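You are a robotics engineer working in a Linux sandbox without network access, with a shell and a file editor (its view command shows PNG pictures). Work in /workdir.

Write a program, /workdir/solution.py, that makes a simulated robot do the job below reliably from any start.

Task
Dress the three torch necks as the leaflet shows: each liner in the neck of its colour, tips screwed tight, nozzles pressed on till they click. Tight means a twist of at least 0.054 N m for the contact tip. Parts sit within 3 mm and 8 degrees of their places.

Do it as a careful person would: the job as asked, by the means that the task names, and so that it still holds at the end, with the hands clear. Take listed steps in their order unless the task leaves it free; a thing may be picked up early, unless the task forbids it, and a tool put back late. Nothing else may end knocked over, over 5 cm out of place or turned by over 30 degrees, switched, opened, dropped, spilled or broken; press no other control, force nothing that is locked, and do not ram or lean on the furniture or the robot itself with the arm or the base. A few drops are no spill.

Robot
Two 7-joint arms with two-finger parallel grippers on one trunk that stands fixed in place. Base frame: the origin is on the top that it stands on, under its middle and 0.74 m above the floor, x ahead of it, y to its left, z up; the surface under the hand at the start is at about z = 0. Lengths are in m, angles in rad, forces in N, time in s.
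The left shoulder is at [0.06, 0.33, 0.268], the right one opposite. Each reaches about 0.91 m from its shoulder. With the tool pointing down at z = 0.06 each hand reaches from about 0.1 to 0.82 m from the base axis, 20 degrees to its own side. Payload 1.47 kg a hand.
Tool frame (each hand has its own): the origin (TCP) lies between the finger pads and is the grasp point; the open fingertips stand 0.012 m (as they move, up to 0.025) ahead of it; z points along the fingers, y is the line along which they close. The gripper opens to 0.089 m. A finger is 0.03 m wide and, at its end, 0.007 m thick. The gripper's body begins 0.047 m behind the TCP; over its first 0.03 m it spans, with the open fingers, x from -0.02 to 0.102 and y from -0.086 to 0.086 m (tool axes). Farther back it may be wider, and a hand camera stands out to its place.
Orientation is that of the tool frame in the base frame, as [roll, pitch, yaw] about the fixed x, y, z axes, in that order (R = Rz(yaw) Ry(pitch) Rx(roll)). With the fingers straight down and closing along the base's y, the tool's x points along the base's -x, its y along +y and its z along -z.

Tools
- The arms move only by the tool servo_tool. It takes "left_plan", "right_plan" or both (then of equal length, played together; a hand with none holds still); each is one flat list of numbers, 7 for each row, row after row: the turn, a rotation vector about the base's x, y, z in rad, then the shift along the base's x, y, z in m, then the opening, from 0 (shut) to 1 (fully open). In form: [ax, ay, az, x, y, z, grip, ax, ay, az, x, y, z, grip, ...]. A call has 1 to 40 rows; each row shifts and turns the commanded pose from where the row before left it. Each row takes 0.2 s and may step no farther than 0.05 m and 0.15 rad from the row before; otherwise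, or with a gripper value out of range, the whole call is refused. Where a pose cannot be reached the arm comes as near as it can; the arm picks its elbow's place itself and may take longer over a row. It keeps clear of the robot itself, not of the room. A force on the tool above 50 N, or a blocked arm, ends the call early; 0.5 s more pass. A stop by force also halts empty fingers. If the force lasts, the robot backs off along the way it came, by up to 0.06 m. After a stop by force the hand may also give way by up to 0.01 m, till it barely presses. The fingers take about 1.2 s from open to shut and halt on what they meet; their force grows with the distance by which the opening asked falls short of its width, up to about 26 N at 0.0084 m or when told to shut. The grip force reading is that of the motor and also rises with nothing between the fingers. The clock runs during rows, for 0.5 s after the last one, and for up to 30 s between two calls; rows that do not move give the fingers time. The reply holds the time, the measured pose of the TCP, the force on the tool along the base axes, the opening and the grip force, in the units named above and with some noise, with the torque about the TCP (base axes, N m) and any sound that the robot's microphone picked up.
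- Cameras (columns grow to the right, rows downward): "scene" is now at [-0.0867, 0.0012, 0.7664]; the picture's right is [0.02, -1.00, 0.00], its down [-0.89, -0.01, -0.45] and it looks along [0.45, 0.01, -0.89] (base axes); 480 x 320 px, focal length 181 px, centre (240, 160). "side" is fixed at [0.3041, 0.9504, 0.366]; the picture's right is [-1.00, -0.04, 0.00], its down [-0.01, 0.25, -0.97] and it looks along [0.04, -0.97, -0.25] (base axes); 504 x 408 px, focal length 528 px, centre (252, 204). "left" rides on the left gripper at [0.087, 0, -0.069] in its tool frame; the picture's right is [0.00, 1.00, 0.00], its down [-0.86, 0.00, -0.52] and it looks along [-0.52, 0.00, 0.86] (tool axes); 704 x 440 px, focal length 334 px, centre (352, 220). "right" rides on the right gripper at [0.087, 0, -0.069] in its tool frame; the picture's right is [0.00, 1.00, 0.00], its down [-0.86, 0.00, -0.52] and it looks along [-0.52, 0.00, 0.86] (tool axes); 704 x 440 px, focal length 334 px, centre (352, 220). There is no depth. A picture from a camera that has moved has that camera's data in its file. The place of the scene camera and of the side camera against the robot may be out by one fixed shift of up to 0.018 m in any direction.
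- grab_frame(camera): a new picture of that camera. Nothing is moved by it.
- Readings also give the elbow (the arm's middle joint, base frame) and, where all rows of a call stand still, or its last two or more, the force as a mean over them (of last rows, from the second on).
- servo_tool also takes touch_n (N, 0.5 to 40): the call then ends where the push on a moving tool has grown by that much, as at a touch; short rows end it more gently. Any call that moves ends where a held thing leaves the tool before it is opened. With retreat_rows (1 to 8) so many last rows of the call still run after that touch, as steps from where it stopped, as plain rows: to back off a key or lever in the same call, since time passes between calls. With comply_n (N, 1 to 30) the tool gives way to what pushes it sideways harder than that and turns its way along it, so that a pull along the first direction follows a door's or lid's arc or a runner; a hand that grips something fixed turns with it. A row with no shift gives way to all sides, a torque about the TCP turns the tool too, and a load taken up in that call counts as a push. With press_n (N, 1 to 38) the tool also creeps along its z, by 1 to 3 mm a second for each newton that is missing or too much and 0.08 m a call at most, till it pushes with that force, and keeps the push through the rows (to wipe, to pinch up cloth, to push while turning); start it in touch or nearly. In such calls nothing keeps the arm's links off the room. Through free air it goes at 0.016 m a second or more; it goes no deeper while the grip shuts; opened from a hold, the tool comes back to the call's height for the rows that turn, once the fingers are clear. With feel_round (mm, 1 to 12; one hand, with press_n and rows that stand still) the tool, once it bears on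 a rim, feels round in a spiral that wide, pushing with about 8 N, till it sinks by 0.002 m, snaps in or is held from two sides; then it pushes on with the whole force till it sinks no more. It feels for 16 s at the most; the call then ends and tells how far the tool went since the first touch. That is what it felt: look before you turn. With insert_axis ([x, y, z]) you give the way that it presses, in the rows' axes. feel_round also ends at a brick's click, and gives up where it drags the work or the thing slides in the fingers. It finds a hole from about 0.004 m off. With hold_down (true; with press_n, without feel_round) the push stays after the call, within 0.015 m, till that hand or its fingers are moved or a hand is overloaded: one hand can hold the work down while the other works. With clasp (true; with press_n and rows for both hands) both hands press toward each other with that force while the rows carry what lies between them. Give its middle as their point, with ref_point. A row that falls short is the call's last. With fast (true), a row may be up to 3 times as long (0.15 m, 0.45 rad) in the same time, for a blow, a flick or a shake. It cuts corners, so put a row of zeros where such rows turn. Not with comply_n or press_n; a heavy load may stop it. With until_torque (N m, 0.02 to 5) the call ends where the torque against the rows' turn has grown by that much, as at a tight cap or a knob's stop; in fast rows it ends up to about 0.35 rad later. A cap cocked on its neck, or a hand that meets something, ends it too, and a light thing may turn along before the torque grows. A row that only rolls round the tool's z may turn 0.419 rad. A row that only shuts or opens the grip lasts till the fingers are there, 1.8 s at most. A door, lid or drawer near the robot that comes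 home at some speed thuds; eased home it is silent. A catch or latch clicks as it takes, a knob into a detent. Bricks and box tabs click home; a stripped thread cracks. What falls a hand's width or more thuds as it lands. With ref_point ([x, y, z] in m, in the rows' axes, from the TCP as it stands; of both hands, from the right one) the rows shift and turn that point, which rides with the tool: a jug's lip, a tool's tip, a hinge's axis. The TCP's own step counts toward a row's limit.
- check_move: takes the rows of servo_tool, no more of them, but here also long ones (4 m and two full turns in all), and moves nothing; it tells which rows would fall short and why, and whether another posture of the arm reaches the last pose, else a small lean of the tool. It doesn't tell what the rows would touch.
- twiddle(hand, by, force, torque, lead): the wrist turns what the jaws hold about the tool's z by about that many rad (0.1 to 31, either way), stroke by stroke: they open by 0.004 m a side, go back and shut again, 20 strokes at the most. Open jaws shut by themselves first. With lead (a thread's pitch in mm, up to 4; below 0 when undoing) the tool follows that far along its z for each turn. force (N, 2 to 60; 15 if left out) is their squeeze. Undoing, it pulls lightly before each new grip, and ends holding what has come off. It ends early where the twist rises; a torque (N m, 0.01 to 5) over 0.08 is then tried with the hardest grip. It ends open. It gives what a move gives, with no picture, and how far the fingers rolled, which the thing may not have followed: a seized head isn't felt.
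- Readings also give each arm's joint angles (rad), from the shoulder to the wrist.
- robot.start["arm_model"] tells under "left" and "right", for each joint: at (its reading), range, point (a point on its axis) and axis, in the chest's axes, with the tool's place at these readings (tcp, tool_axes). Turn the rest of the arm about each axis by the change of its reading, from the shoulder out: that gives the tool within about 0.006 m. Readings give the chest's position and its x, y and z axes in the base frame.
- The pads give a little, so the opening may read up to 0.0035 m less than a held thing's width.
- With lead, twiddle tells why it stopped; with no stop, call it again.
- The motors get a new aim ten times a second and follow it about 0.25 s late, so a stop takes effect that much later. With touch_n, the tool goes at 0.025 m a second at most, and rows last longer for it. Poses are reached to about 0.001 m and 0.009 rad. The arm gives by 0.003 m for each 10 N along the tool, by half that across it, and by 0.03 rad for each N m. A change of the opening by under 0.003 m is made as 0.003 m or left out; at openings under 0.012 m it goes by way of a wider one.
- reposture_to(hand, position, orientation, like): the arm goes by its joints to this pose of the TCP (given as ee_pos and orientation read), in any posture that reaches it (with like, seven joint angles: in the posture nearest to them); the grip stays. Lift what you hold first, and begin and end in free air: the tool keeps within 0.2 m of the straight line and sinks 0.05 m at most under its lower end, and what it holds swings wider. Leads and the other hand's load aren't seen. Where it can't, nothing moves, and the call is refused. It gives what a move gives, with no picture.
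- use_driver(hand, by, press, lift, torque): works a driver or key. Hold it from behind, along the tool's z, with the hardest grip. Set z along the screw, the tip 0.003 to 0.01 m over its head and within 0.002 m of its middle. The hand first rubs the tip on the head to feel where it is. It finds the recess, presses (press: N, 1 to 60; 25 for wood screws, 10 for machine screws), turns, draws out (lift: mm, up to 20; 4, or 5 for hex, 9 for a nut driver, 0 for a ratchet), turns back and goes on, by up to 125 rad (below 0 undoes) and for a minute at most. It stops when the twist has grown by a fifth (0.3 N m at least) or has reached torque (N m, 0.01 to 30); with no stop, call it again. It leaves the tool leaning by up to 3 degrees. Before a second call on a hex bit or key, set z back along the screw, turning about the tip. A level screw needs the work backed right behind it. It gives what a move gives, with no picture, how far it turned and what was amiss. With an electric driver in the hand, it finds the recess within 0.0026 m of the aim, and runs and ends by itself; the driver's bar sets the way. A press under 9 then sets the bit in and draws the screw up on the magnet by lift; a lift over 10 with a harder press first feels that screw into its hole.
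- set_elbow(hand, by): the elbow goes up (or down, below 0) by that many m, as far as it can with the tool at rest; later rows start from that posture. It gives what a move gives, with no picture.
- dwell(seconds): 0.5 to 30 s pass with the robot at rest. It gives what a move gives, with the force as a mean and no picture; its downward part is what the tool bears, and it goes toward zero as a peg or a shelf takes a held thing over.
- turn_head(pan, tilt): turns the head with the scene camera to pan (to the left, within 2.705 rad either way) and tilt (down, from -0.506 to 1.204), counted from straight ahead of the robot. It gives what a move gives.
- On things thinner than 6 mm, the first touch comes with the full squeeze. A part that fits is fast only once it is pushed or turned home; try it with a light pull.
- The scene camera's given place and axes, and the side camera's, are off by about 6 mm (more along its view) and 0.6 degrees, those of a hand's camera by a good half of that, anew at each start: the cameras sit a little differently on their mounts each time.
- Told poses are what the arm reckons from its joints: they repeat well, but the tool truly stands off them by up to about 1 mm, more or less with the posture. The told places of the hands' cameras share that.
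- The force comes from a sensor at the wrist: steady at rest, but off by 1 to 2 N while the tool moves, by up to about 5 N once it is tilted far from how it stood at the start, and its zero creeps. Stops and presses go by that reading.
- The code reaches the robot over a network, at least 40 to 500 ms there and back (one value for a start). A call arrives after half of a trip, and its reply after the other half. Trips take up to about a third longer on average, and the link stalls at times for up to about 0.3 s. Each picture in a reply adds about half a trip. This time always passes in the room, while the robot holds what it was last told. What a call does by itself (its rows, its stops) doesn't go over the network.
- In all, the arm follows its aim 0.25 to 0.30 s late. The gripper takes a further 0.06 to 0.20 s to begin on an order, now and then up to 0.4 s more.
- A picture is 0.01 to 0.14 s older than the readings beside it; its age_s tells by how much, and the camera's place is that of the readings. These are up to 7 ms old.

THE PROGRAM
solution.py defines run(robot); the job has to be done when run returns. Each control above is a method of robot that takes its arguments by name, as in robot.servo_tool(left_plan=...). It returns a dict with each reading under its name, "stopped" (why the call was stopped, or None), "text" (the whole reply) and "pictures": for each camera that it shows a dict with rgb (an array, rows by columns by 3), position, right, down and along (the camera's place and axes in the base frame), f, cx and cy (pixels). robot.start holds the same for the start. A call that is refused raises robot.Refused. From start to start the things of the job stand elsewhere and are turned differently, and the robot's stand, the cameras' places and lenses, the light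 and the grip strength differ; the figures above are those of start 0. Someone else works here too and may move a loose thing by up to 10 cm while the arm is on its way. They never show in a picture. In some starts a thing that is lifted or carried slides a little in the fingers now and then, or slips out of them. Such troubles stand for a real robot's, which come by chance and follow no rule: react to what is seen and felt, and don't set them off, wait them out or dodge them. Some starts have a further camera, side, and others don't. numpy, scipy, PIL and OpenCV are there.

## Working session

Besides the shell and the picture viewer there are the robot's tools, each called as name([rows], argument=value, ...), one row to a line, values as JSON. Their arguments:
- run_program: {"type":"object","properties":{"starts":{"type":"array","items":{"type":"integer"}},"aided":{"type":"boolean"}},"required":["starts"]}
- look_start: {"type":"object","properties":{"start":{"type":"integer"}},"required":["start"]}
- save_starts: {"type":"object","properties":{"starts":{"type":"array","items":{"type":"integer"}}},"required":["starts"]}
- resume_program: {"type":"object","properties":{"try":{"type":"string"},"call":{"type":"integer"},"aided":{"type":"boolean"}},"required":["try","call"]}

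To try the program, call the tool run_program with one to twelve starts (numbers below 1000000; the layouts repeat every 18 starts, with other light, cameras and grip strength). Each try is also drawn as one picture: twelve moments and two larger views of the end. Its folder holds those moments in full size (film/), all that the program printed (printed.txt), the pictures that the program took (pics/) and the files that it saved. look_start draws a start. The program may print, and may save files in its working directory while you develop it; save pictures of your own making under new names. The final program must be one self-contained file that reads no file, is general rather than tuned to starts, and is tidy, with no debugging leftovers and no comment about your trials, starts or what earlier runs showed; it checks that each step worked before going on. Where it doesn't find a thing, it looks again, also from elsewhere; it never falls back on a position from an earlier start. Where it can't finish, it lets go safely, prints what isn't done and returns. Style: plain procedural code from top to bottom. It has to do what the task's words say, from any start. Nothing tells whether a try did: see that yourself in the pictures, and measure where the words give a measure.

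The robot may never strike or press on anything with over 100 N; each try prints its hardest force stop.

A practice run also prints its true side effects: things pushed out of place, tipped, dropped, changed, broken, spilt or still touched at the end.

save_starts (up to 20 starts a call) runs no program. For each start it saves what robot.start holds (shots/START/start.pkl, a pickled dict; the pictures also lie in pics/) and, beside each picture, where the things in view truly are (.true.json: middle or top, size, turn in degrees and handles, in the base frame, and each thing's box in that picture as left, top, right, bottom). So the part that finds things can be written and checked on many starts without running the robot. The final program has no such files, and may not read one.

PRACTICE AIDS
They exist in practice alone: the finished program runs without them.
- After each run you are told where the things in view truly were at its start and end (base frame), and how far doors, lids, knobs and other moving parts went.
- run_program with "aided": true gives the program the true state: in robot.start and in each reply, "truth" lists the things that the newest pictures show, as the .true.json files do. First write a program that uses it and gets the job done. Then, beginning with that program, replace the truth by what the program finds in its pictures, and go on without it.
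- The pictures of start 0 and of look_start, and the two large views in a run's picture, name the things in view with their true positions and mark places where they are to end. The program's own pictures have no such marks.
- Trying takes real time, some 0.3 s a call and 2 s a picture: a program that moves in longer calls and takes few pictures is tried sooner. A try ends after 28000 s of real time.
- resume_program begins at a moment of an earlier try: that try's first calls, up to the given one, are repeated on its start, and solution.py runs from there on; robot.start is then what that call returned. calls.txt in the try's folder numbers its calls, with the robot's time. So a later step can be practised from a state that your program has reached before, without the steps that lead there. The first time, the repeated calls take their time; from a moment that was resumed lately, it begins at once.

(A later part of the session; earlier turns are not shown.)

```bash
cd /workdir; wc -l src/*.py; cat dev/build.sh; cat src/10_geometry.py src/20_arms.py
```

```text
   140 src/10_geometry.py
   136 src/20_arms.py
    96 src/30_shapes.py
   155 src/40_vision.py
    61 src/45_colours.py
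   115 src/50_room.py
   177 src/55_parts.py
   332 src/60_motion.py
    96 src/70_grasps.py
   240 src/75_looking.py
   242 src/80_handling.py
   187 src/85_necks.py
   118 src/90_job.py
  2095 total
#!/bin/bash
# build.sh [debug [RUN CALL [experiment.py]]]
cd /workdir; cat src/*.py > solution.py
[ "$1" = debug ] && cat dev/debug.py >> solution.py
if [ -n "$2" ]; then python3 - "$2" "$3" >> solution.py <<'P'
import sys,pickle,base64,zlib,glob
d=glob.glob(f'/workdir/runs/{sys.argv[1]}*')[0]; f=open(d+'/dump.pkl','rb'); n=int(sys.argv[2]); job=None
while True:
    try: e=pickle.load(f)
    except EOFError: break
    if e[0] in('dress','mark') and e[1]==n: job=e[2][0]
assert job is not None
print('import base64,zlib\n_JOB=_pk.loads(zlib.decompress(base64.b64decode(%r)))'%base64.b64encode(zlib.compress(pickle.dumps(job))))
print(f'''_S['n']={n}
def begin(robot):
    _JOB['robot']=robot; _S['job']=_JOB; return _JOB
def survey(job): pass
''')
P
fi
[ -n "$4" ] && cat "$4" >> solution.py
python3 -c "compile(open('/workdir/solution.py').read(),'s','exec')"
from contextlib import suppress
from itertools import product

import cv2
import numpy as np
from scipy.spatial.transform import Rotation

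MM = 0.001
X, Y, Z = np.eye(3)
DOWN = np.diag([-1.0, 1.0, -1.0])
HANDS = ("left", "right")
OPEN = 0.0888


# ---------------------------------------------------------------- geometry

def unit(v):
    v = np.asarray(v, float)
    return v / (np.linalg.norm(v, axis=-1, keepdims=True) + 1e-12)


def norm(v):
    return np.linalg.norm(v, axis=-1)


def turn(rotvec):
    return Rotation.from_rotvec(rotvec).as_matrix()


def rotvec(R):
    return Rotation.from_matrix(R).as_rotvec()


def pose(R=np.eye(3), p=(0, 0, 0)):
    T = np.eye(4)
    T[:3, :3] = R
    T[:3, 3] = p
    return T


def inverse(T):
    return pose(T[:3, :3].T, -T[:3, :3].T @ T[:3, 3])


def apply(T, points):
    return np.asarray(points) @ T[:3, :3].T + T[:3, 3]


def shifted(T, shift):
    return pose(T[:3, :3], T[:3, 3] + shift)


def frame(axis, hint=(0.6, 0.48, 0.64)):
    """Axes with z along `axis` and x as near to `hint` as can be."""
    z = unit(axis)
    y = unit(np.cross(z, hint))
    return np.stack([np.cross(y, z), y, z], axis=-1)


def ramp(values, zero, one):
    return np.clip((values - zero) / (one - zero), 0, 1)


def grid(*axes):
    return np.stack(np.meshgrid(*axes, indexing="ij"), axis=-1)


def heading(angle):
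    return np.stack([np.cos(angle), np.sin(angle), 0.0 * angle], axis=-1)


def swing(a, b):
    """The shortest rotation that takes direction a to direction b."""
    axis = np.cross(a, b)
    return turn(unit(axis) * np.arctan2(norm(axis), np.dot(a, b)))


def box(T, low, high):
    """A box between two corners given in the axes of T: its pose and its half sizes."""
    low, high = np.array(low, float), np.array(high, float)
    return T @ pose(p=(low + high) / 2), np.abs(high - low) / 2


def stack(boxes):
    return np.array([b[0] for b in boxes]), np.array([b[1] for b in boxes])


def point_gaps(points, boxes):
    """Distance of each point from each box."""
    poses, halves = stack(boxes)
    local = np.einsum("...mi,mij->...mj", points[..., None, :] - poses[:, :3, 3], poses[:, :3, :3])
    outside = np.abs(local) - halves
    return norm(np.maximum(outside, 0)) + np.minimum(outside.max(-1), 0)


def box_gaps(frames, carried, boxes):
    """Least gap between the boxes and the boxes carried square in each of the frames (separating axes)."""
    own_poses, own_halves = stack(carried)
    gaps = np.full(len(frames), 1.0)
    own = frames[:, :3, :3].transpose(0, 2, 1)
    reach = (norm(own_poses[:, :3, 3]) + norm(own_halves)).max()
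    distances = point_gaps(frames[:, :3, 3], boxes)
    for (T, half), distance in zip(boxes, distances.T):
        near = distance < reach + 0.04
        a, b = own[near], T[:3, :3].T
        crossed = unit(np.cross(a[:, :, None], b[None, None]).reshape(-1, 9, 3))
        axes = np.concatenate([a, np.broadcast_to(b, a.shape), crossed], axis=1)
        local = axes @ a.transpose(0, 2, 1)
        apart = np.abs(axes @ (frames[near, :3, 3] - T[:3, 3])[..., None] + local @ own_poses[:, :3, 3].T)
        apart -= np.abs(local) @ own_halves.T + (np.abs(axes @ b.T) @ half)[..., None]
        apart[norm(axes) < 0.5] = -1
        gaps[near] = np.minimum(gaps[near], apart.max(1).min(1))
    return gaps


def box_hits(origin, directions, T, half):
    """How far the rays run till they meet the box; infinite where they miss."""
    start = apply(inverse(T), origin)
    along = directions @ T[:3, :3] + 1e-12
    a, b = (-half - start) / along, (half - start) / along
    enter, leave = np.minimum(a, b).max(-1), np.maximum(a, b).min(-1)
    return np.where((enter < leave) & (enter > 0), enter, np.inf)


def ball_hits(origin, directions, centre, size):
    along = directions @ (centre - origin)
    depth = size ** 2 - norm(centre - origin) ** 2 + along ** 2
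    return np.where((depth > 0) & (along > size), along - np.sqrt(np.abs(depth)), np.inf)


def climb(score, starts, spread, rounds=5, count=80):
    """The best row found by trying rows ever closer around the best ones so far, and its score."""
    random = np.random.default_rng(len(starts))
    rows = np.array(starts, float)
    for level in range(rounds):
        leaders = rows[np.argsort(-score(rows))[:max(1, 6 - 2 * level)]]
        tries = leaders[np.arange(count) % len(leaders)]
        rows = np.vstack([leaders, tries + random.normal(size=tries.shape) * spread * 0.6 ** level])
    scores = score(rows)
    return rows[scores.argmax()], scores.max()


# ---------------------------------------------------------------- the arms

def arm_model(start, hand):
    """Joint axes of one arm at its start posture, and balls that cover its links.

    The robot keeps its hands farther from an arm's shoulder and foot than their shapes ask: the balls that aren't
    "real", and those of the "post", stand for that.
    """
    model = start["arm_model"][hand]
    chest = pose(np.array(start["chest axes"]).T, start["chest position"])
    points = apply(chest, model["point"])
    axes = unit(np.array(model["axis"]) @ chest[:3, :3].T)
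    tool = chest @ pose(turn(rotvec(np.array(model["tool_axes"]).T)), model["tcp"])
    shoulder, upper, elbow, wrist, flange = points[[1, 2, 3, 5, 6]]
    foot, forearm = shoulder * [1, 1, 0], axes[4] * np.dot(elbow - wrist, axes[4])
    balls = [(0, foot + [-0.006, 0, z], 0.058) for z in np.linspace(0.02, 0.195, 6)]
    balls += [(1, shoulder + k * axes[1], 0.063) for k in (-0.045, 0, 0.045)]
    balls += [(2, shoulder + k * (upper - shoulder), 0.062) for k in (0.3, 0.55, 0.8)]
    balls += [(3, elbow + k * axes[3], 0.055) for k in (-0.04, 0.04)]
    balls += [(4, wrist + k * forearm, 0.055) for k in (0.9, 0.7, 0.5)]
    balls += [(5, wrist + 0.25 * forearm, 0.06), (5, wrist, 0.065)]
    balls += [(6, flange - k * tool[:3, 2], 0.046) for k in (0.0, 0.05, 0.1)]
    wider = [(2, shoulder + k * (upper - shoulder) + side * axes[1], 0.061)
             for k, side in product((0, 0.18, 0.36), (-0.08, 0.08))]
    wider += [(3, upper + 0.1 * (shoulder - upper) + side * axes[3], 0.068) for side in (-0.035, 0.035)]
    links, centres, radii = map(np.array, zip(*balls, *wider))
    return {"points": points, "axes": axes, "at": np.array(model["at"]), "range": np.array(model["range"]),
            "tool": tool, "side": np.sign(axes[0, 2]), "foot": foot,
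            "links": links, "centres": centres, "radii": radii, "real": np.arange(len(links)) < len(balls),
            "post": foot + np.array([[17, 0, 51], [-27, 0, 56], [10, 0, 147]]) * MM, "girth": np.array([72, 74, 62]) * MM}


def link_motions(arm, joints):
    """For each posture, how the base and the seven links have moved since the start."""
    angles = np.atleast_2d(joints) - arm["at"]
    motions = np.tile(np.eye(4), (len(angles), 8, 1, 1))
    for i, (point, axis) in enumerate(zip(arm["points"], arm["axes"])):
        K = np.cross(np.eye(3), axis)
        a = angles[:, i, None, None]
        step = motions[:, i + 1]
        step[:, :3, :3] += np.sin(a) * K + (1 - np.cos(a)) * (K @ K)
        step[:, :3, 3] = point - step[:, :3, :3] @ point
        motions[:, i + 1] = motions[:, i] @ step
    return motions


def tool_poses(arm, joints):
    return link_motions(arm, joints)[:, 7] @ arm["tool"]


def arm_balls(arm, joints):
    motions = link_motions(arm, joints)[:, arm["links"]]
    return np.einsum("nkij,kj->nki", motions[..., :3, :3], arm["centres"]) + motions[..., :3, 3]


def solve_joints(arm, targets, seeds, rounds=25):
    """Postures near the seeds that reach the targets, with the upper arm's twist kept; and which ones do."""
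    joints = np.array(seeds, float)
    for _ in range(rounds):
        motions = link_motions(arm, joints)
        tool = motions[:, 7] @ arm["tool"]
        error = np.hstack([targets[:, :3, 3] - tool[:, :3, 3],
                           0.2 * rotvec(targets[:, :3, :3] @ tool[:, :3, :3].transpose(0, 2, 1))])
        axes = np.einsum("nkij,kj->nki", motions[:, :7, :3, :3], arm["axes"])
        points = np.einsum("nkij,kj->nki", motions[:, :7, :3, :3], arm["points"]) + motions[:, :7, :3, 3]
        J = np.concatenate([np.cross(axes, tool[:, None, :3, 3] - points), 0.2 * axes], axis=2)
        J[:, 2] = 0
        normal = J.transpose(0, 2, 1) @ J + 1e-4 * np.eye(6)
        step = (J @ np.linalg.solve(normal, error[..., None]))[..., 0]
        joints += step / np.maximum(1, np.abs(step).max(1, keepdims=True) / 0.5)
    joints[:, 0::2] = (joints[:, 0::2] + np.pi) % (2 * np.pi) - np.pi
    return joints, norm(error) < 0.5 * MM


def elbow_up_seeds(arm, targets, twist, wrist=0):
    """Rough elbow-up postures for the targets; `wrist` is 1 or -1 to turn it over, which reaches closer to the base."""
    reach = targets[:, :3, 3] - 0.247 * targets[:, :3, 2] - arm["points"][1]
    bearing = np.arctan2(reach[:, 1], reach[:, 0])
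    seeds = np.tile([0, 0, twist, 1.9, 2.6 * wrist, -0.4 if wrist else 1.2, 0], (len(targets), 1)).astype(float)
    seeds[:, 0] = arm["side"] * bearing
    seeds[:, 1] = 2.6 * (norm(reach[:, :2]) - 0.42)
    seeds[:, 3] = 1.9 - 2.5 * (norm(reach[:, :2]) - 0.4)
    tool = tool_poses(arm, seeds)
    across = np.einsum("nji,nj->ni", tool[:, :3, :3], targets[:, :3, 0])
    seeds[:, 6] = np.sign(arm["axes"][6] @ arm["tool"][:3, 2]) * np.arctan2(across[:, 1], across[:, 0])
    return seeds


def joint_margin(arm, joints):
    return np.minimum(joints - arm["range"][:, 0], arm["range"][:, 1] - joints).min(-1)


def finger_end(width):
    """How far the fingertips stand ahead of the TCP at this opening."""
    return np.sqrt(0.055 ** 2 - (0.035465 - (OPEN - min(width, OPEN)) / 2) ** 2) - 0.0299


def finger_boxes(width):
    """The two fingers with their ribs, in the tool frame."""
    boxes = []
    for side in (1, -1):
        tip = pose(p=(0, side * width / 2, finger_end(width)))
        boxes.append(box(tip, [-16 * MM, 0, 0], np.array([16, side * 7, -42]) * MM))
        boxes.append(box(tip, np.array([-8, side * 7, -12]) * MM, np.array([8, side * 14, -42]) * MM))
    return boxes


def gripper_boxes(width):
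    """Fingers, links, body and camera, in the tool frame."""
    end, half = finger_end(width) / MM, width / MM / 2
    links = 55 + 0.72 * half
    corners = [([-17, -half - 24, end - 42], [17, half + 24, end - 54]),
               ([-19, -half - 36, end - 54], [19, half + 36, end - 70]),
               ([-18, -links, end - 66], [18, links, -102]),
               ([-28, -55, -55], [28, 55, -90]), ([-40, -55, -90], [40, 55, -155]),
               ([68, -17, -60], [105, 17, -102]), ([30, -8, -80], [85, 8, -132]), ([-59, -22, -78], [-30, 22, -120])]
    return finger_boxes(width) + [box(np.eye(4), np.array(a) * MM, np.array(b) * MM) for a, b in corners]


def disc_boxes(centre, radius, height, count=4):
    """Boxes that together cover an upright cylinder."""
    corner = np.array([radius, np.tan(np.pi / 2 / count) * radius, 0])
    return [box(pose(turn(k * np.pi / count * Z), centre), -corner, corner + height * Z) for k in range(count)]


def stand_boxes(arms):
    """The camera mast, the flanges that the arms stand on, and their plugs."""
    boxes = disc_boxes(np.zeros(3), 0.05, 0.055)
    boxes.append(box(np.eye(4), [-0.09, -0.04, 0.05], [0.06, 0.045, 0.105]))
    boxes.append(box(pose(turn(-0.12 * Y)), [-0.03, -0.025, 0.1], [0.025, 0.025, 0.85]))
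    for arm in arms.values():
        boxes += disc_boxes(arm["foot"], 0.063, 0.009, 6)
        boxes.append(box(pose(p=arm["foot"]), [-0.105, -0.04, 0], [-0.04, 0.04, 0.05]))
    return boxes
```

```bash
cd /workdir; cat src/60_motion.py src/85_necks.py
```

```text
# ---------------------------------------------------------------- keeping clear

TABLE = box(np.eye(4), [-1, -1, -0.2], [1, 1, 0])
OPEN_GRIPPER = gripper_boxes(OPEN)
# The hand as the robot reckons it near an arm's post, whatever the opening: fingers, links, camera and back.
GUARDED_HAND = [box(np.eye(4), np.array(a) * MM, np.array(b) * MM) for a, b in (
    ([-12.5, 46, -46], [12.5, 49.5, 8.5]), ([-12.5, -46, -46], [12.5, -49.5, 8.5]), ([-14, -82, -46], [14, 82, -150]),
    ([68, -15, -73], [103, 15, -105]), ([-58, -25, -85], [0, 25, -150]))]
# The postures that are tried: the twist of the upper arm, and the way the wrist is turned over.
POSTURES = [(0, 0), (0.6, 0), (-0.6, 0), (1.2, 0), (-1.2, 0), *product((0.5, -0.5), (1, -1))]


class Trouble(Exception):
    """A step didn't go as planned."""


class Slip(Trouble):
    """A part left the fingers."""


class Refusal(Trouble):
    """The robot didn't take an order."""


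class Hopeless(Exception):
    """A part can't be fitted at all."""


def other(hand):
    return HANDS[1 - HANDS.index(hand)]


def tool_pose(job, hand):
    reading = job["reading"]
    return pose(Rotation.from_euler("xyz", reading[hand + "_orientation"]).as_matrix(), reading[hand + "_ee_pos"])


def joints_of(job, hand):
    return np.array(job["reading"][hand + "_joint angles"])


def opening(job, hand):
    return job["reading"][hand + "_grip_width"]


def placed(T, boxes):
    return [(T @ own, half) for own, half in boxes]


def hand_boxes(job, hand, width=None):
    """The gripper and what it holds, in the tool frame."""
    held = job["held"][hand]
    load = [part_box(held["kind"], held["pose"], 2 * MM)] if held else []
    return gripper_boxes(opening(job, hand) if width is None else width) + load


def neck_boxes(job, colour):
    """A neck with what it wears."""
    T = pose(p=job["necks"][colour])
    boxes = [box(T, [-0.013, -0.013, 0.06], [0.013, 0.013, 0.119]), box(T, [-0.005, -0.005, 0.119], [0.005, 0.005, STUD_TOP])]
    return boxes + [part_box(kind, shifted(T, SEATS[kind] * Z)) for kind in job["dressed"][colour] if SEATS[kind] + length(kind) > STUD_TOP]


def room_boxes(job, part=None, neck=None, loose=True):
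    """All that stands on the table, but for one part or one neck."""
    boxes = job["stand"] + job["furniture"]
    boxes += [b for colour in job["necks"] if colour != neck for b in neck_boxes(job, colour)]
    return boxes + [part_box(p["kind"], p["pose"]) for p in job["parts"] if loose and p is not part and p["fit"] > SURE]


def arm_body(job, hand, joints=None):
    """An arm in some posture as obstacle: its gripper's boxes, its balls' centres and their radii."""
    arm = job["arms"][hand]
    tool = tool_pose(job, hand) if joints is None else tool_poses(arm, joints)[0]
    centres = arm_balls(arm, joints_of(job, hand) if joints is None else joints)[0]
    return placed(tool, hand_boxes(job, hand)), centres, arm["radii"]


def ball_gaps(tools, carried, centres, radii):
    """For each pose of the tool, the least gap between the boxes that it carries and the balls."""
    return (point_gaps((centres - tools[:, None, :3, 3]) @ tools[:, :3, :3], carried).min(2) - radii).min(1)


def post_gaps(job, tools):
    return np.minimum(*(ball_gaps(tools, GUARDED_HAND, arm["post"], arm["girth"]) for arm in job["arms"].values()))


def body_gaps(job, hand, joints, carried, boxes, body):
    """For each posture, the arm's least gap to the boxes, and with the gripper's to `body` and to the arms' posts."""
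    arm, (other_boxes, other_centres, other_radii) = job["arms"][hand], body
    tools, balls, radii, links = tool_poses(arm, joints), arm_balls(arm, joints), arm["radii"], arm["links"]
    moving, trunk = arm["real"] & (links >= 2), arm["real"] & (links <= 2)

    def apart(own, centres, sizes):
        return (norm(balls[:, own, None] - centres[..., None, :, :]) - radii[own, None] - sizes).min((1, 2))

    def from_boxes(own, others):
        return (point_gaps(balls[:, own], others).min(2) - radii[own]).min(1)

    return np.min([from_boxes(moving, boxes + [TABLE]), from_boxes(links >= 2, other_boxes),
                   apart(links >= 2, other_centres, other_radii),
                   apart(links >= 5, balls[:, links <= 1], radii[links <= 1]) + 4 * MM,
                   ball_gaps(tools, carried, other_centres, other_radii),
                   ball_gaps(tools, carried, balls[:, trunk], radii[trunk]),
                   post_gaps(job, tools) + 1 * MM, box_gaps(tools, carried, other_boxes)], axis=0)


def rate_poses(job, hand, targets, costs, ways, carried, boxes, body, clear=1.5 * MM, keep=160):
    """Postures and costs for working at each target and moving from there by its `way`; infinite cost where it can't."""
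    arm = job["arms"][hand]
    ways = np.broadcast_to(ways, (len(targets), 3))
    costs, postures = np.array(costs, float), np.zeros((len(targets), 7))
    costs[(box_gaps(targets, carried[:12], [TABLE]) < 0.7 * MM) | (post_gaps(job, targets) < 3 * MM)] = np.inf
    gaps = np.ones(len(targets))
    for share in (0, 0.3, 0.6, 1):
        live = np.isfinite(costs) & (gaps > clear)
        frames = targets[live].copy()
        frames[:, :3, 3] += share * ways[live]
        gaps[live] = np.minimum(gaps[live], box_gaps(frames, carried, boxes + [(shifted(TABLE[0], -0.012 * Z), TABLE[1])]))
    costs += np.where(gaps > clear, 3 * ramp(gaps, clear + 0.01, 0) ** 2, np.inf)
    rated = np.full(len(targets), np.inf)
    order = np.argsort(costs)[:np.isfinite(costs).sum()]
    for first in range(0, len(order), keep):
        if rated.min() < costs[order[first]] + 0.5:
            break
        for twist, wrist in POSTURES:
            extra, batch = abs(twist) + 0.5 * abs(wrist), order[first:first + keep]
            batch = batch[costs[batch] + extra < np.minimum(rated[batch], rated.min() + 2)]
            if not len(batch):
                continue
            far = targets[batch].copy()
            far[:, :3, 3] += ways[batch]
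            near_joints, near_ok = solve_joints(arm, targets[batch], elbow_up_seeds(arm, targets[batch], twist, wrist), 16)
            far_joints, far_ok = solve_joints(arm, far, near_joints, 5)
            gap = np.minimum(*(body_gaps(job, hand, q, carried, boxes, body) for q in (near_joints, far_joints)))
            margin = np.minimum(*(joint_margin(arm, q) for q in (near_joints, far_joints)))
            margin = np.minimum(margin, np.minimum(near_joints[:, 3] - 0.35, np.abs(near_joints[:, 5]) - 0.1))
            cost = (costs[batch] + extra + 4 * ramp(gap, 0.04, 0) ** 2 + 2 * ramp(margin, 0.5, 0) ** 2
                    + 0.06 * np.abs(far_joints - joints_of(job, hand)).sum(1)
                    + sum(3 * ramp(norm(far_joints - failed), 0.7, 0.2) for failed in job["failed"][hand]))
            cost[~(near_ok & far_ok & (gap > 4 * MM) & (margin > 0.08) & (norm(far_joints - near_joints) < 1.2))] = np.inf
            better = cost < rated[batch]
            rated[batch[better]], postures[batch[better]] = cost[better], far_joints[better]
    return postures, rated


# ---------------------------------------------------------------- moving

def call(job, control, **arguments):
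    """Use one of the robot's controls and keep its readings; a held part that is gone is a trouble."""
    try:
        reply = job["reading"] = getattr(job["robot"], control)(**arguments)
    except job["robot"].Refused as reason:
        job["aim"] = {hand: tool_pose(job, hand) for hand in HANDS}
        raise Refusal(str(reason)) from None
    for hand, held in job["held"].items():
        if held and abs(opening(job, hand) - held["width"]) > max(3 * MM, 0.3 * held["width"]):
            job["held"][hand], job["aim"][hand] = None, tool_pose(job, hand)
            note_loss(job, held["kind"], apply(tool_pose(job, hand), middle(held["kind"], held["pose"])))
            raise Slip(f"the {held['kind']} left the fingers")
    return reply


def rows_to(job, hand, target, step):
    aim = job["aim"][hand]
    change = np.concatenate([rotvec(target[:3, :3] @ aim[:3, :3].T), target[:3, 3] - aim[:3, 3]])
    count = int(np.clip(np.ceil(max(norm(change[:3]) / 0.12, norm(change[3:]) / step)), 1, 40))
    return {hand + "_plan": [*map(float, change / count), job["grip"][hand]] * count}


def move(job, hand, target, step=0.02, **options):
    """Take the tool straight to the target; False where a touch ended the move before it."""
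    begin, rows = job["aim"][hand], rows_to(job, hand, target, step)
    job["aim"][hand] = target
    reply = call(job, "servo_tool", **rows, **options)
    now = tool_pose(job, hand)
    if "left the tool" in (reply["stopped"] or "") and not job["held"][hand]:
        job["aim"][hand] = now
        return move(job, hand, target, step, **options)
    if reply["stopped"]:
        way = unit(target[:3, 3] - begin[:3, 3])
        job["aim"][hand] = shifted(begin, way * np.dot(now[:3, 3] - begin[:3, 3], way))
        if "touch_n" not in options:
            job["aim"][hand] = now
            raise Trouble(f"the {hand} arm was stopped")
    elif "out of reach" in reply["text"] and norm(now[:3, 3] - target[:3, 3]) > 2 * MM:
        job["aim"][hand] = now
        raise Trouble(f"the {hand} arm fell short")
    elif "touch_n" not in options and norm(now[:3, 3] - target[:3, 3]) > 1.6 * MM:
        job["aim"][hand] = pose(target[:3, :3], now[:3, 3])
    return not reply["stopped"]


def move_by(job, hand, shift, step=0.02, **options):
    return move(job, hand, shifted(job["aim"][hand], shift), step, **options)


def can_move(job, hand, target):
    return "fall short" not in job["robot"].check_move(**rows_to(job, hand, target, 0.015))["text"]


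def settle(job, hand, point, goal):
    """Where a point given in the tool's axes reads as farther from its goal than the arm's play, shift the tool."""
    for _ in range(2):
        error = goal - apply(tool_pose(job, hand), point)
        if norm(error * [1, 1, 0.5]) < 1 * MM or not move_by(job, hand, 0.6 * error, 0.002, touch_n=5):
            break


def set_grip(job, hand, width):
    if abs(min(width, OPEN) - job["grip"][hand] * OPEN) > 0.5 * MM:
        job["grip"][hand] = min(1.0, float(width / OPEN))
        call(job, "servo_tool", **{hand + "_plan": [0, 0, 0, 0, 0, 0, job["grip"][hand]]})


def raised(arm, joints, height):
    """The posture that holds the tool as this one does, but no lower than the height."""
    T = tool_poses(arm, joints)
    T[0, 2, 3] = max(T[0, 2, 3], height)
    found, ok = solve_joints(arm, T, [joints])
    return found[0] if ok[0] and joint_margin(arm, found[0]) > 0.02 and norm(found[0] - joints) < 2 else joints


def steps_between(a, b):
    return np.linspace(a, b, int(np.abs(b - a).max() / 0.04) + 2)


def grown_route(arm, begin, goal, room, random):
    """A route found by growing trees of postures from both ends till they meet, or None."""
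    def branch(tree, toward, reach):
        twig = min(tree, key=lambda twig: norm(twig[-1] - toward))
        path = steps_between(twig[-1], toward)[:reach]
        free = np.append(room(path) > 0.55, False).argmin()
        if free > 2 or free == len(path):
            tree.append(twig + [path[free - 1]])
            return tree[-1]

    trees = [[[begin]], [[goal]]]
    for k in range(500):
        near = trees[k % 2][random.integers(len(trees[k % 2]))][-1]
        toward = raised(arm, near + random.normal(size=7) * random.uniform(0.1, 1.2), random.uniform(0, 0.45))
        own = branch(trees[k % 2], np.clip(toward, *(arm["range"] + [0.1, -0.1]).T), 30)
        far = own and branch(trees[1 - k % 2], own[-1], 200)
        if far and norm(far[-1] - own[-1]) < 1e-6:
            route = (own + far[-2::-1])[::-1 if k % 2 else 1]
            short = [0]
            while short[-1] < len(route) - 1:
                clear = [i for i in range(short[-1] + 2, len(route))
                         if room(steps_between(route[short[-1]], route[i])).min() > 0.55]
                short.append(max(clear, default=short[-1] + 1))
            return [route[i] for i in short]
    return None


def free_way(job, hand, goal):
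    """Postures by which the arm gets to the goal clear of everything, or None."""
    arm, begin = job["arms"][hand], joints_of(job, hand)
    boxes, carried, body = room_boxes(job), hand_boxes(job, hand), arm_body(job, other(hand))

    def gaps(path):
        return np.minimum(box_gaps(tool_poses(arm, path), carried, boxes + [TABLE]),
                          body_gaps(job, hand, path, carried, boxes, body))

    def room(path):
        """What share of the wanted gap each posture keeps; near cramped ends, less is wanted."""
        wanted = np.minimum(0.025, (end_gaps + 0.03 * np.abs(path[:, None] - [begin, goal])[..., :6].max(-1)).min(1))
        return 1 + (gaps(path) - wanted) / np.maximum(wanted, 4 * MM)

    end_gaps = gaps(np.array([begin, goal]))
    routes = [[begin, goal]]
    for height in (0.14, 0.19, 0.24, 0.3, 0.37):
        up, down = raised(arm, begin, height), raised(arm, goal, height)
        routes += [[begin, up, goal], [begin, down, goal], [begin, up, down, goal]]
    shares = []
    for route in routes:
        shares.append(room(np.vstack([steps_between(a, b) for a, b in zip(route, route[1:])])).min())
        if shares[-1] > 0.9:
            break
    return routes[np.argmax(shares)] if max(shares) > 0.5 else grown_route(arm, begin, goal, room, job["random"])


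def follow_route(job, hand, route, target=None):
    """Take the arm through these postures; `target` is the tool's exact pose in the last."""
    arm, stops, job["goal"][hand] = job["arms"][hand], [], route[-1]
    for a, b in zip(route, route[1:]):
        if norm(b - a) > 0.01:
            stops += list(np.linspace(a, b, int(np.abs(b - a)[:6].max() / 0.9) + 2)[1:])
    for count, joints in enumerate(stops or route[-1:], 1):
        T = target if target is not None and count >= len(stops) else tool_poses(arm, joints)[0]
        before, job["aim"][hand] = dict(job["aim"]), T
        try:
            reply = call(job, "reposture_to", hand=hand, position=T[:3, 3].tolist(), like=joints.tolist(),
                         orientation=Rotation.from_matrix(T[:3, :3]).as_euler("xyz").tolist())
        except Refusal:
            job["aim"] = before
            for step in [*tool_poses(arm, np.linspace(joints_of(job, hand), joints, 4)[1:-1]), T]:
                move(job, hand, step, 0.03)
            continue
        if reply["stopped"]:
            job["aim"][hand] = tool_pose(job, hand)
            raise Trouble(f"the {hand} arm was stopped on its way")


def travel(job, hand, goal, target=None):
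    """Bring the arm through free air into a posture; `target` is the tool's exact pose there."""
    route, job["goal"][hand] = free_way(job, hand, goal), goal
    if route is None and not job["held"][other(hand)] and not parked(job, other(hand)):
        away = free_way(job, other(hand), job["park"][other(hand)])
        if away:
            follow_route(job, other(hand), away)
            route = free_way(job, hand, goal)
    if route is None:
        raise Trouble(f"no free way for the {hand} arm")
    follow_route(job, hand, route, target)


def park_posture(arm):
    """The arm turned out to its side, where its shoulder leaves the other hand the most room."""
    outward = heading(1.6 * np.sign(arm["foot"][1]))
    T = pose(frame(-Z, outward), arm["foot"] + 0.38 * outward + 0.34 * Z)[None]
    return solve_joints(arm, T, elbow_up_seeds(arm, T, 0))[0][0]


def parked(job, hand):
    return norm(joints_of(job, hand) - job["park"][hand]) < 0.2


def park(job, hand):
    if not parked(job, hand):
        travel(job, hand, job["park"][hand])


# ---------------------------------------------------------------- work at a neck

# For each kind: how low its foot is taken while held, and how low it must have got to be let go.
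DEPTHS = {"liner": (0.099, 0.114), "ring": (0.104, 0.123), "diffuser": (0.106, 0.123), "tip": (0.118, 0.1245), "nozzle": (0.108, 0.116)}
# For each kind: the opening at which the fingertips bear on its top, and the push that takes it home.
PUSHES = {"liner": (0.0, 4), "ring": (0.017, 5), "diffuser": (0.0165, 5), "nozzle": (0.0145, 25)}
TIP_TORQUE, TIP_LEAD = 0.09, 1.0


def family(kind):
    return kind.split()[-1]


def neck_solids(job, colour):
    """A neck and what it wears, as (kind, pose)."""
    T = pose(p=job["necks"][colour])
    return [("collar", T), ("stem", T)] + [(kind, shifted(T, SEATS[kind] * Z)) for kind in job["dressed"][colour]]


def neck_top(job, colour):
    return max(T[2, 3] + length(kind) for kind, T in neck_solids(job, colour))


def foot_of(job, hand):
    return apply(tool_pose(job, hand), job["held"][hand]["pose"][:3, 3]) + job["bias"][hand]


def register(job, view, colour, screens=()):
    """Shift the view's camera across its line of sight till the neck lies where the picture shows it."""
    solids = neck_solids(job, colour)
    across = frame(job["necks"][colour] + 0.11 * Z - eye(view))[:, :2]
    items = [(view, solid_edges(kind, [solid for solid in solids if solid[0] != kind] + list(screens)),
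              lambda x, T=T: shifted(T, across @ x)) for kind, T in solids]
    shift = across @ fit_edges(items, [2 * MM, 2 * MM], (5, 3, 2, 1.5))[0]
    view["camera"] = shifted(view["camera"], -shift)
    job["bias"][view["hand"]] = view["tool"][:3, 3] - shift - tool_pose(job, view["hand"])[:3, 3]
    return view


def bring_to_neck(job, hand, kind, colour):
    """Set the hand over the neck, with the part or to work on it, and the other hand's camera where it sees both."""
    spotter, neck, width = other(hand), job["necks"][colour], 2 * radius(kind)
    U = job["held"][hand]["pose"] if job["held"][hand] else inverse(tool_at(DOWN, BARE[kind] * Z, 0, 0, width))
    low, high = DEPTHS[family(kind)][0], neck_top(job, colour) + 0.02 + length(kind) * (not job["held"][hand])
    targets = np.array([pose(turn(yaw * Z), neck + low * Z) @ inverse(U) for yaw in np.arange(0, 6.2, np.pi / 12)])
    park(job, spotter)
    postures, costs = rate_poses(job, hand, targets, 0.5 + 0.5 * targets[:, 0, 0], (high - low) * Z, gripper_boxes(width + 0.012),
                                 room_boxes(job, neck=colour), arm_body(job, spotter))
    go_to_best(job, hand, np.array([shifted(T, (high - low) * Z) for T in targets]), postures, costs)
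    tool = tool_pose(job, hand)
    bare = apply(tool @ U, np.linspace(0.05, 0.6, 8)[:, None] * length(kind) * Z)[:8 * bool(job["held"][hand])]
    boxes, centres, radii = arm_body(job, hand)
    sweep = placed(shifted(tool, (low - high) * Z), gripper_boxes(width + 0.012))[6:]
    if kind == "tip":
        sweep += disc_boxes(neck + 0.21 * Z, 0.11, 0.1)
    sight = unit(apply(tool, CAMERA[:3, 3]) - bare.mean(0)) if len(bare) else Z

    def liking(sights):
        return 5 * ramp(sights @ sight, 0.2, 0.9) + 5 * ("liner" in kind) * ramp(np.abs(sights @ tool[:3, 1]), 0.7, 0.2)

    probes = np.vstack([bare, neck + np.outer([0.09, 0.1, 0.11, 0.12], Z)])
    go_to_best(job, spotter, *rate_looks(job, spotter, probes, (0.3, 0.15, 0.5), (0.23, 0.27, 0.31), liking,
                                         (boxes[:12], centres, radii), colour, sweep))
    set_grip(job, spotter, OPEN)


def line_up(job, hand, colour):
    """Stand the held part on the neck's axis, a little above it."""
    held = job["held"][hand]
    kind = held["kind"]
    for _ in range(3):
        screens = [(kind, tool_pose(job, hand) @ held["pose"])]
        gauge(job, hand, [register(job, look(job, name, colour), colour, screens) for name in HANDS])
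        goal = job["necks"][colour] + (neck_top(job, colour) + 5 * MM) * Z - job["bias"][hand]
        T = job["aim"][hand] @ held["pose"]
        target = pose(swing(T[:3, 2], Z) @ T[:3, :3], goal) @ inverse(held["pose"])
        boxes = room_boxes(job, neck=colour) + arm_body(job, other(hand))[0]
        if box_gaps(target[None], hand_boxes(job, hand), boxes)[0] < 2 * MM or not can_move(job, hand, target):
            raise Trouble(f"the {kind} has turned in the fingers")
        move(job, hand, target, 0.005, touch_n=5)
        if norm((T[:3, 3] - goal) * [1, 1, 0.3]) < 1.5 * MM and T[2, 2] > np.cos(0.05):
            break
    settle(job, hand, held["pose"][:3, 3], goal)


def press(job, hand, force, rows=5, **options):
    """Push straight down with this force; what was heard and felt."""
    reply = call(job, "servo_tool", **{hand + "_plan": [0, 0, 0, 0, 0, 0, job["grip"][hand]] * rows}, press_n=force, **options)
    job["aim"][hand] = tool_pose(job, hand)
    return reply["text"]


def lower(job, hand, depth, enough):
    """Lower the held part toward the depth, feeling for the way where it bears on a rim; whether it got far enough."""
    for _ in range(2):
        if foot_of(job, hand)[2] > enough:
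            move_by(job, hand, (depth - foot_of(job, hand)[2]) * Z, 0.0015, touch_n=3)
        if foot_of(job, hand)[2] > enough:
            press(job, hand, 8, feel_round=3)
    return foot_of(job, hand)[2] < enough


def set_on(job, hand, colour):
    """Put the held part onto the neck and let go of it."""
    kind = job["held"][hand]["kind"]
    for _ in range(3):
        line_up(job, hand, colour)
        if lower(job, hand, *DEPTHS[family(kind)]):
            if kind in ("tip", "nozzle"):
                press(job, hand, 6)
            let_go(job, hand)
            return
        move_by(job, hand, (neck_top(job, colour) + 5 * MM - foot_of(job, hand)[2]) * Z, 0.005)
    raise Trouble(f"the {kind} doesn't go onto the {colour} neck")


def height_on_neck(job, kind, colour, views):
    """How far the part stands above its seat on this neck, or None where the views don't show it there."""
    covers, seat = neck_solids(job, colour), pose(p=job["necks"][colour] + SEATS[kind] * Z)
    shifts = grid([0, -0.7, 0.7], [0, -0.7, 0.7], np.arange(-1, 30, 0.5)).reshape(-1, 3) * MM
    rows = as_row(kind, seat) + np.pad(shifts, ((0, 0), (0, 3)))
    fits = np.mean([outline_fit(view, kind, rows, False, covers) for view in views], axis=0)
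    first = shifts[fits.argmax()]
    # The brass stem under a tip would pass for its foot, so only its upper edges count.
    above, reaches = (BARE[kind], (5, 3.5, 2.5, 1.5)) if kind == "tip" else (-np.inf, (2.5, 2, 1.5))
    items = [(view, solid_edges(kind, covers, above), lambda x: shifted(seat, first + x)) for view in views]
    lift = first[2] + fit_edges(items, [0.5 * MM, 0.5 * MM, 0.6 * reaches[0] * MM], reaches)[0][2]
    return lift if fits.max() > 0.37 else None


def inspect(job, hand, kind, colour):
    """Draw the hand up from the neck and see how far the part stands above its seat; None if it isn't there."""
    T = tool_pose(job, hand)
    move_by(job, hand, max(0.0, SEATS[kind] + length(kind) + 0.06 - T[2, 3]) * Z, 0.012)
    screens = [(kind, pose(p=job["necks"][colour] + (SEATS[kind] + k) * Z)) for k in (0, 0.01, 0.02) if "liner" not in kind]
    return height_on_neck(job, kind, colour, [register(job, look(job, name, colour), colour, screens) for name in HANDS])


def stand_over(job, hand, colour, height, width):
    """Set the empty hand upright on the neck's axis, its fingertips at this height."""
    R = job["aim"][hand][:3, :3]
    goal = job["necks"][colour] + (height + finger_end(width)) * Z - job["bias"][hand]
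    move(job, hand, pose(swing(R[:, 2], -Z) @ R, goal), 0.005, touch_n=6)
    settle(job, hand, finger_end(width) * Z, goal - finger_end(width) * Z)


def push_home(job, hand, kind, colour, lift, harder):
    """Push a part down to its seat with the fingertips; whether it clicked."""
    width, force = PUSHES[family(kind)]
    top = SEATS[kind] + length(kind)
    stand_over(job, hand, colour, top + lift + 0.012, width)
    set_grip(job, hand, width)
    move_by(job, hand, -(lift + 0.014) * Z, 0.002, touch_n=3)
    heard = press(job, hand, force * (1.4 if harder else 1), 10)
    move_by(job, hand, 0.03 * Z, 0.008)
    set_grip(job, hand, 0.04)
    return "heard" in heard


def screw_tight(job, hand, colour, lift):
    """Turn the tip down its thread till the wrist feels the twist; whether it did."""
    set_grip(job, hand, 0.024)
    stand_over(job, hand, colour, SEATS["tip"] + length("tip") + lift + 5 * MM, 0.012)
    stand_over(job, hand, colour, SEATS["tip"] + BARE["tip"] + lift, 0.012)
    for _ in range(3):
        text = call(job, "twiddle", hand=hand, by=28, lead=TIP_LEAD, torque=TIP_TORQUE)["text"]
        job["aim"][hand] = tool_pose(job, hand)
        if "stopped" in text:
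            break
    set_grip(job, hand, 0.03)
    return "rose to the torque" in text


def finish(job, hand, kind, colour):
    """Bring a part that was let go on a neck to its seat and see that it is there; False if it isn't on the neck."""
    fast = kind not in ("tip", "nozzle")
    for attempt, play in enumerate(np.array([2, 2, 2.5, 3, 3]) * MM):
        lift = inspect(job, hand, kind, colour)
        if lift is None or (lift < play and fast):
            return lift is not None
        if kind == "tip":
            fast = screw_tight(job, hand, colour, lift)
        else:
            fast = push_home(job, hand, kind, colour, lift, attempt > 0) or fast or attempt > 0
    raise Hopeless(f"the {kind} doesn't go home on the {colour} neck")
```

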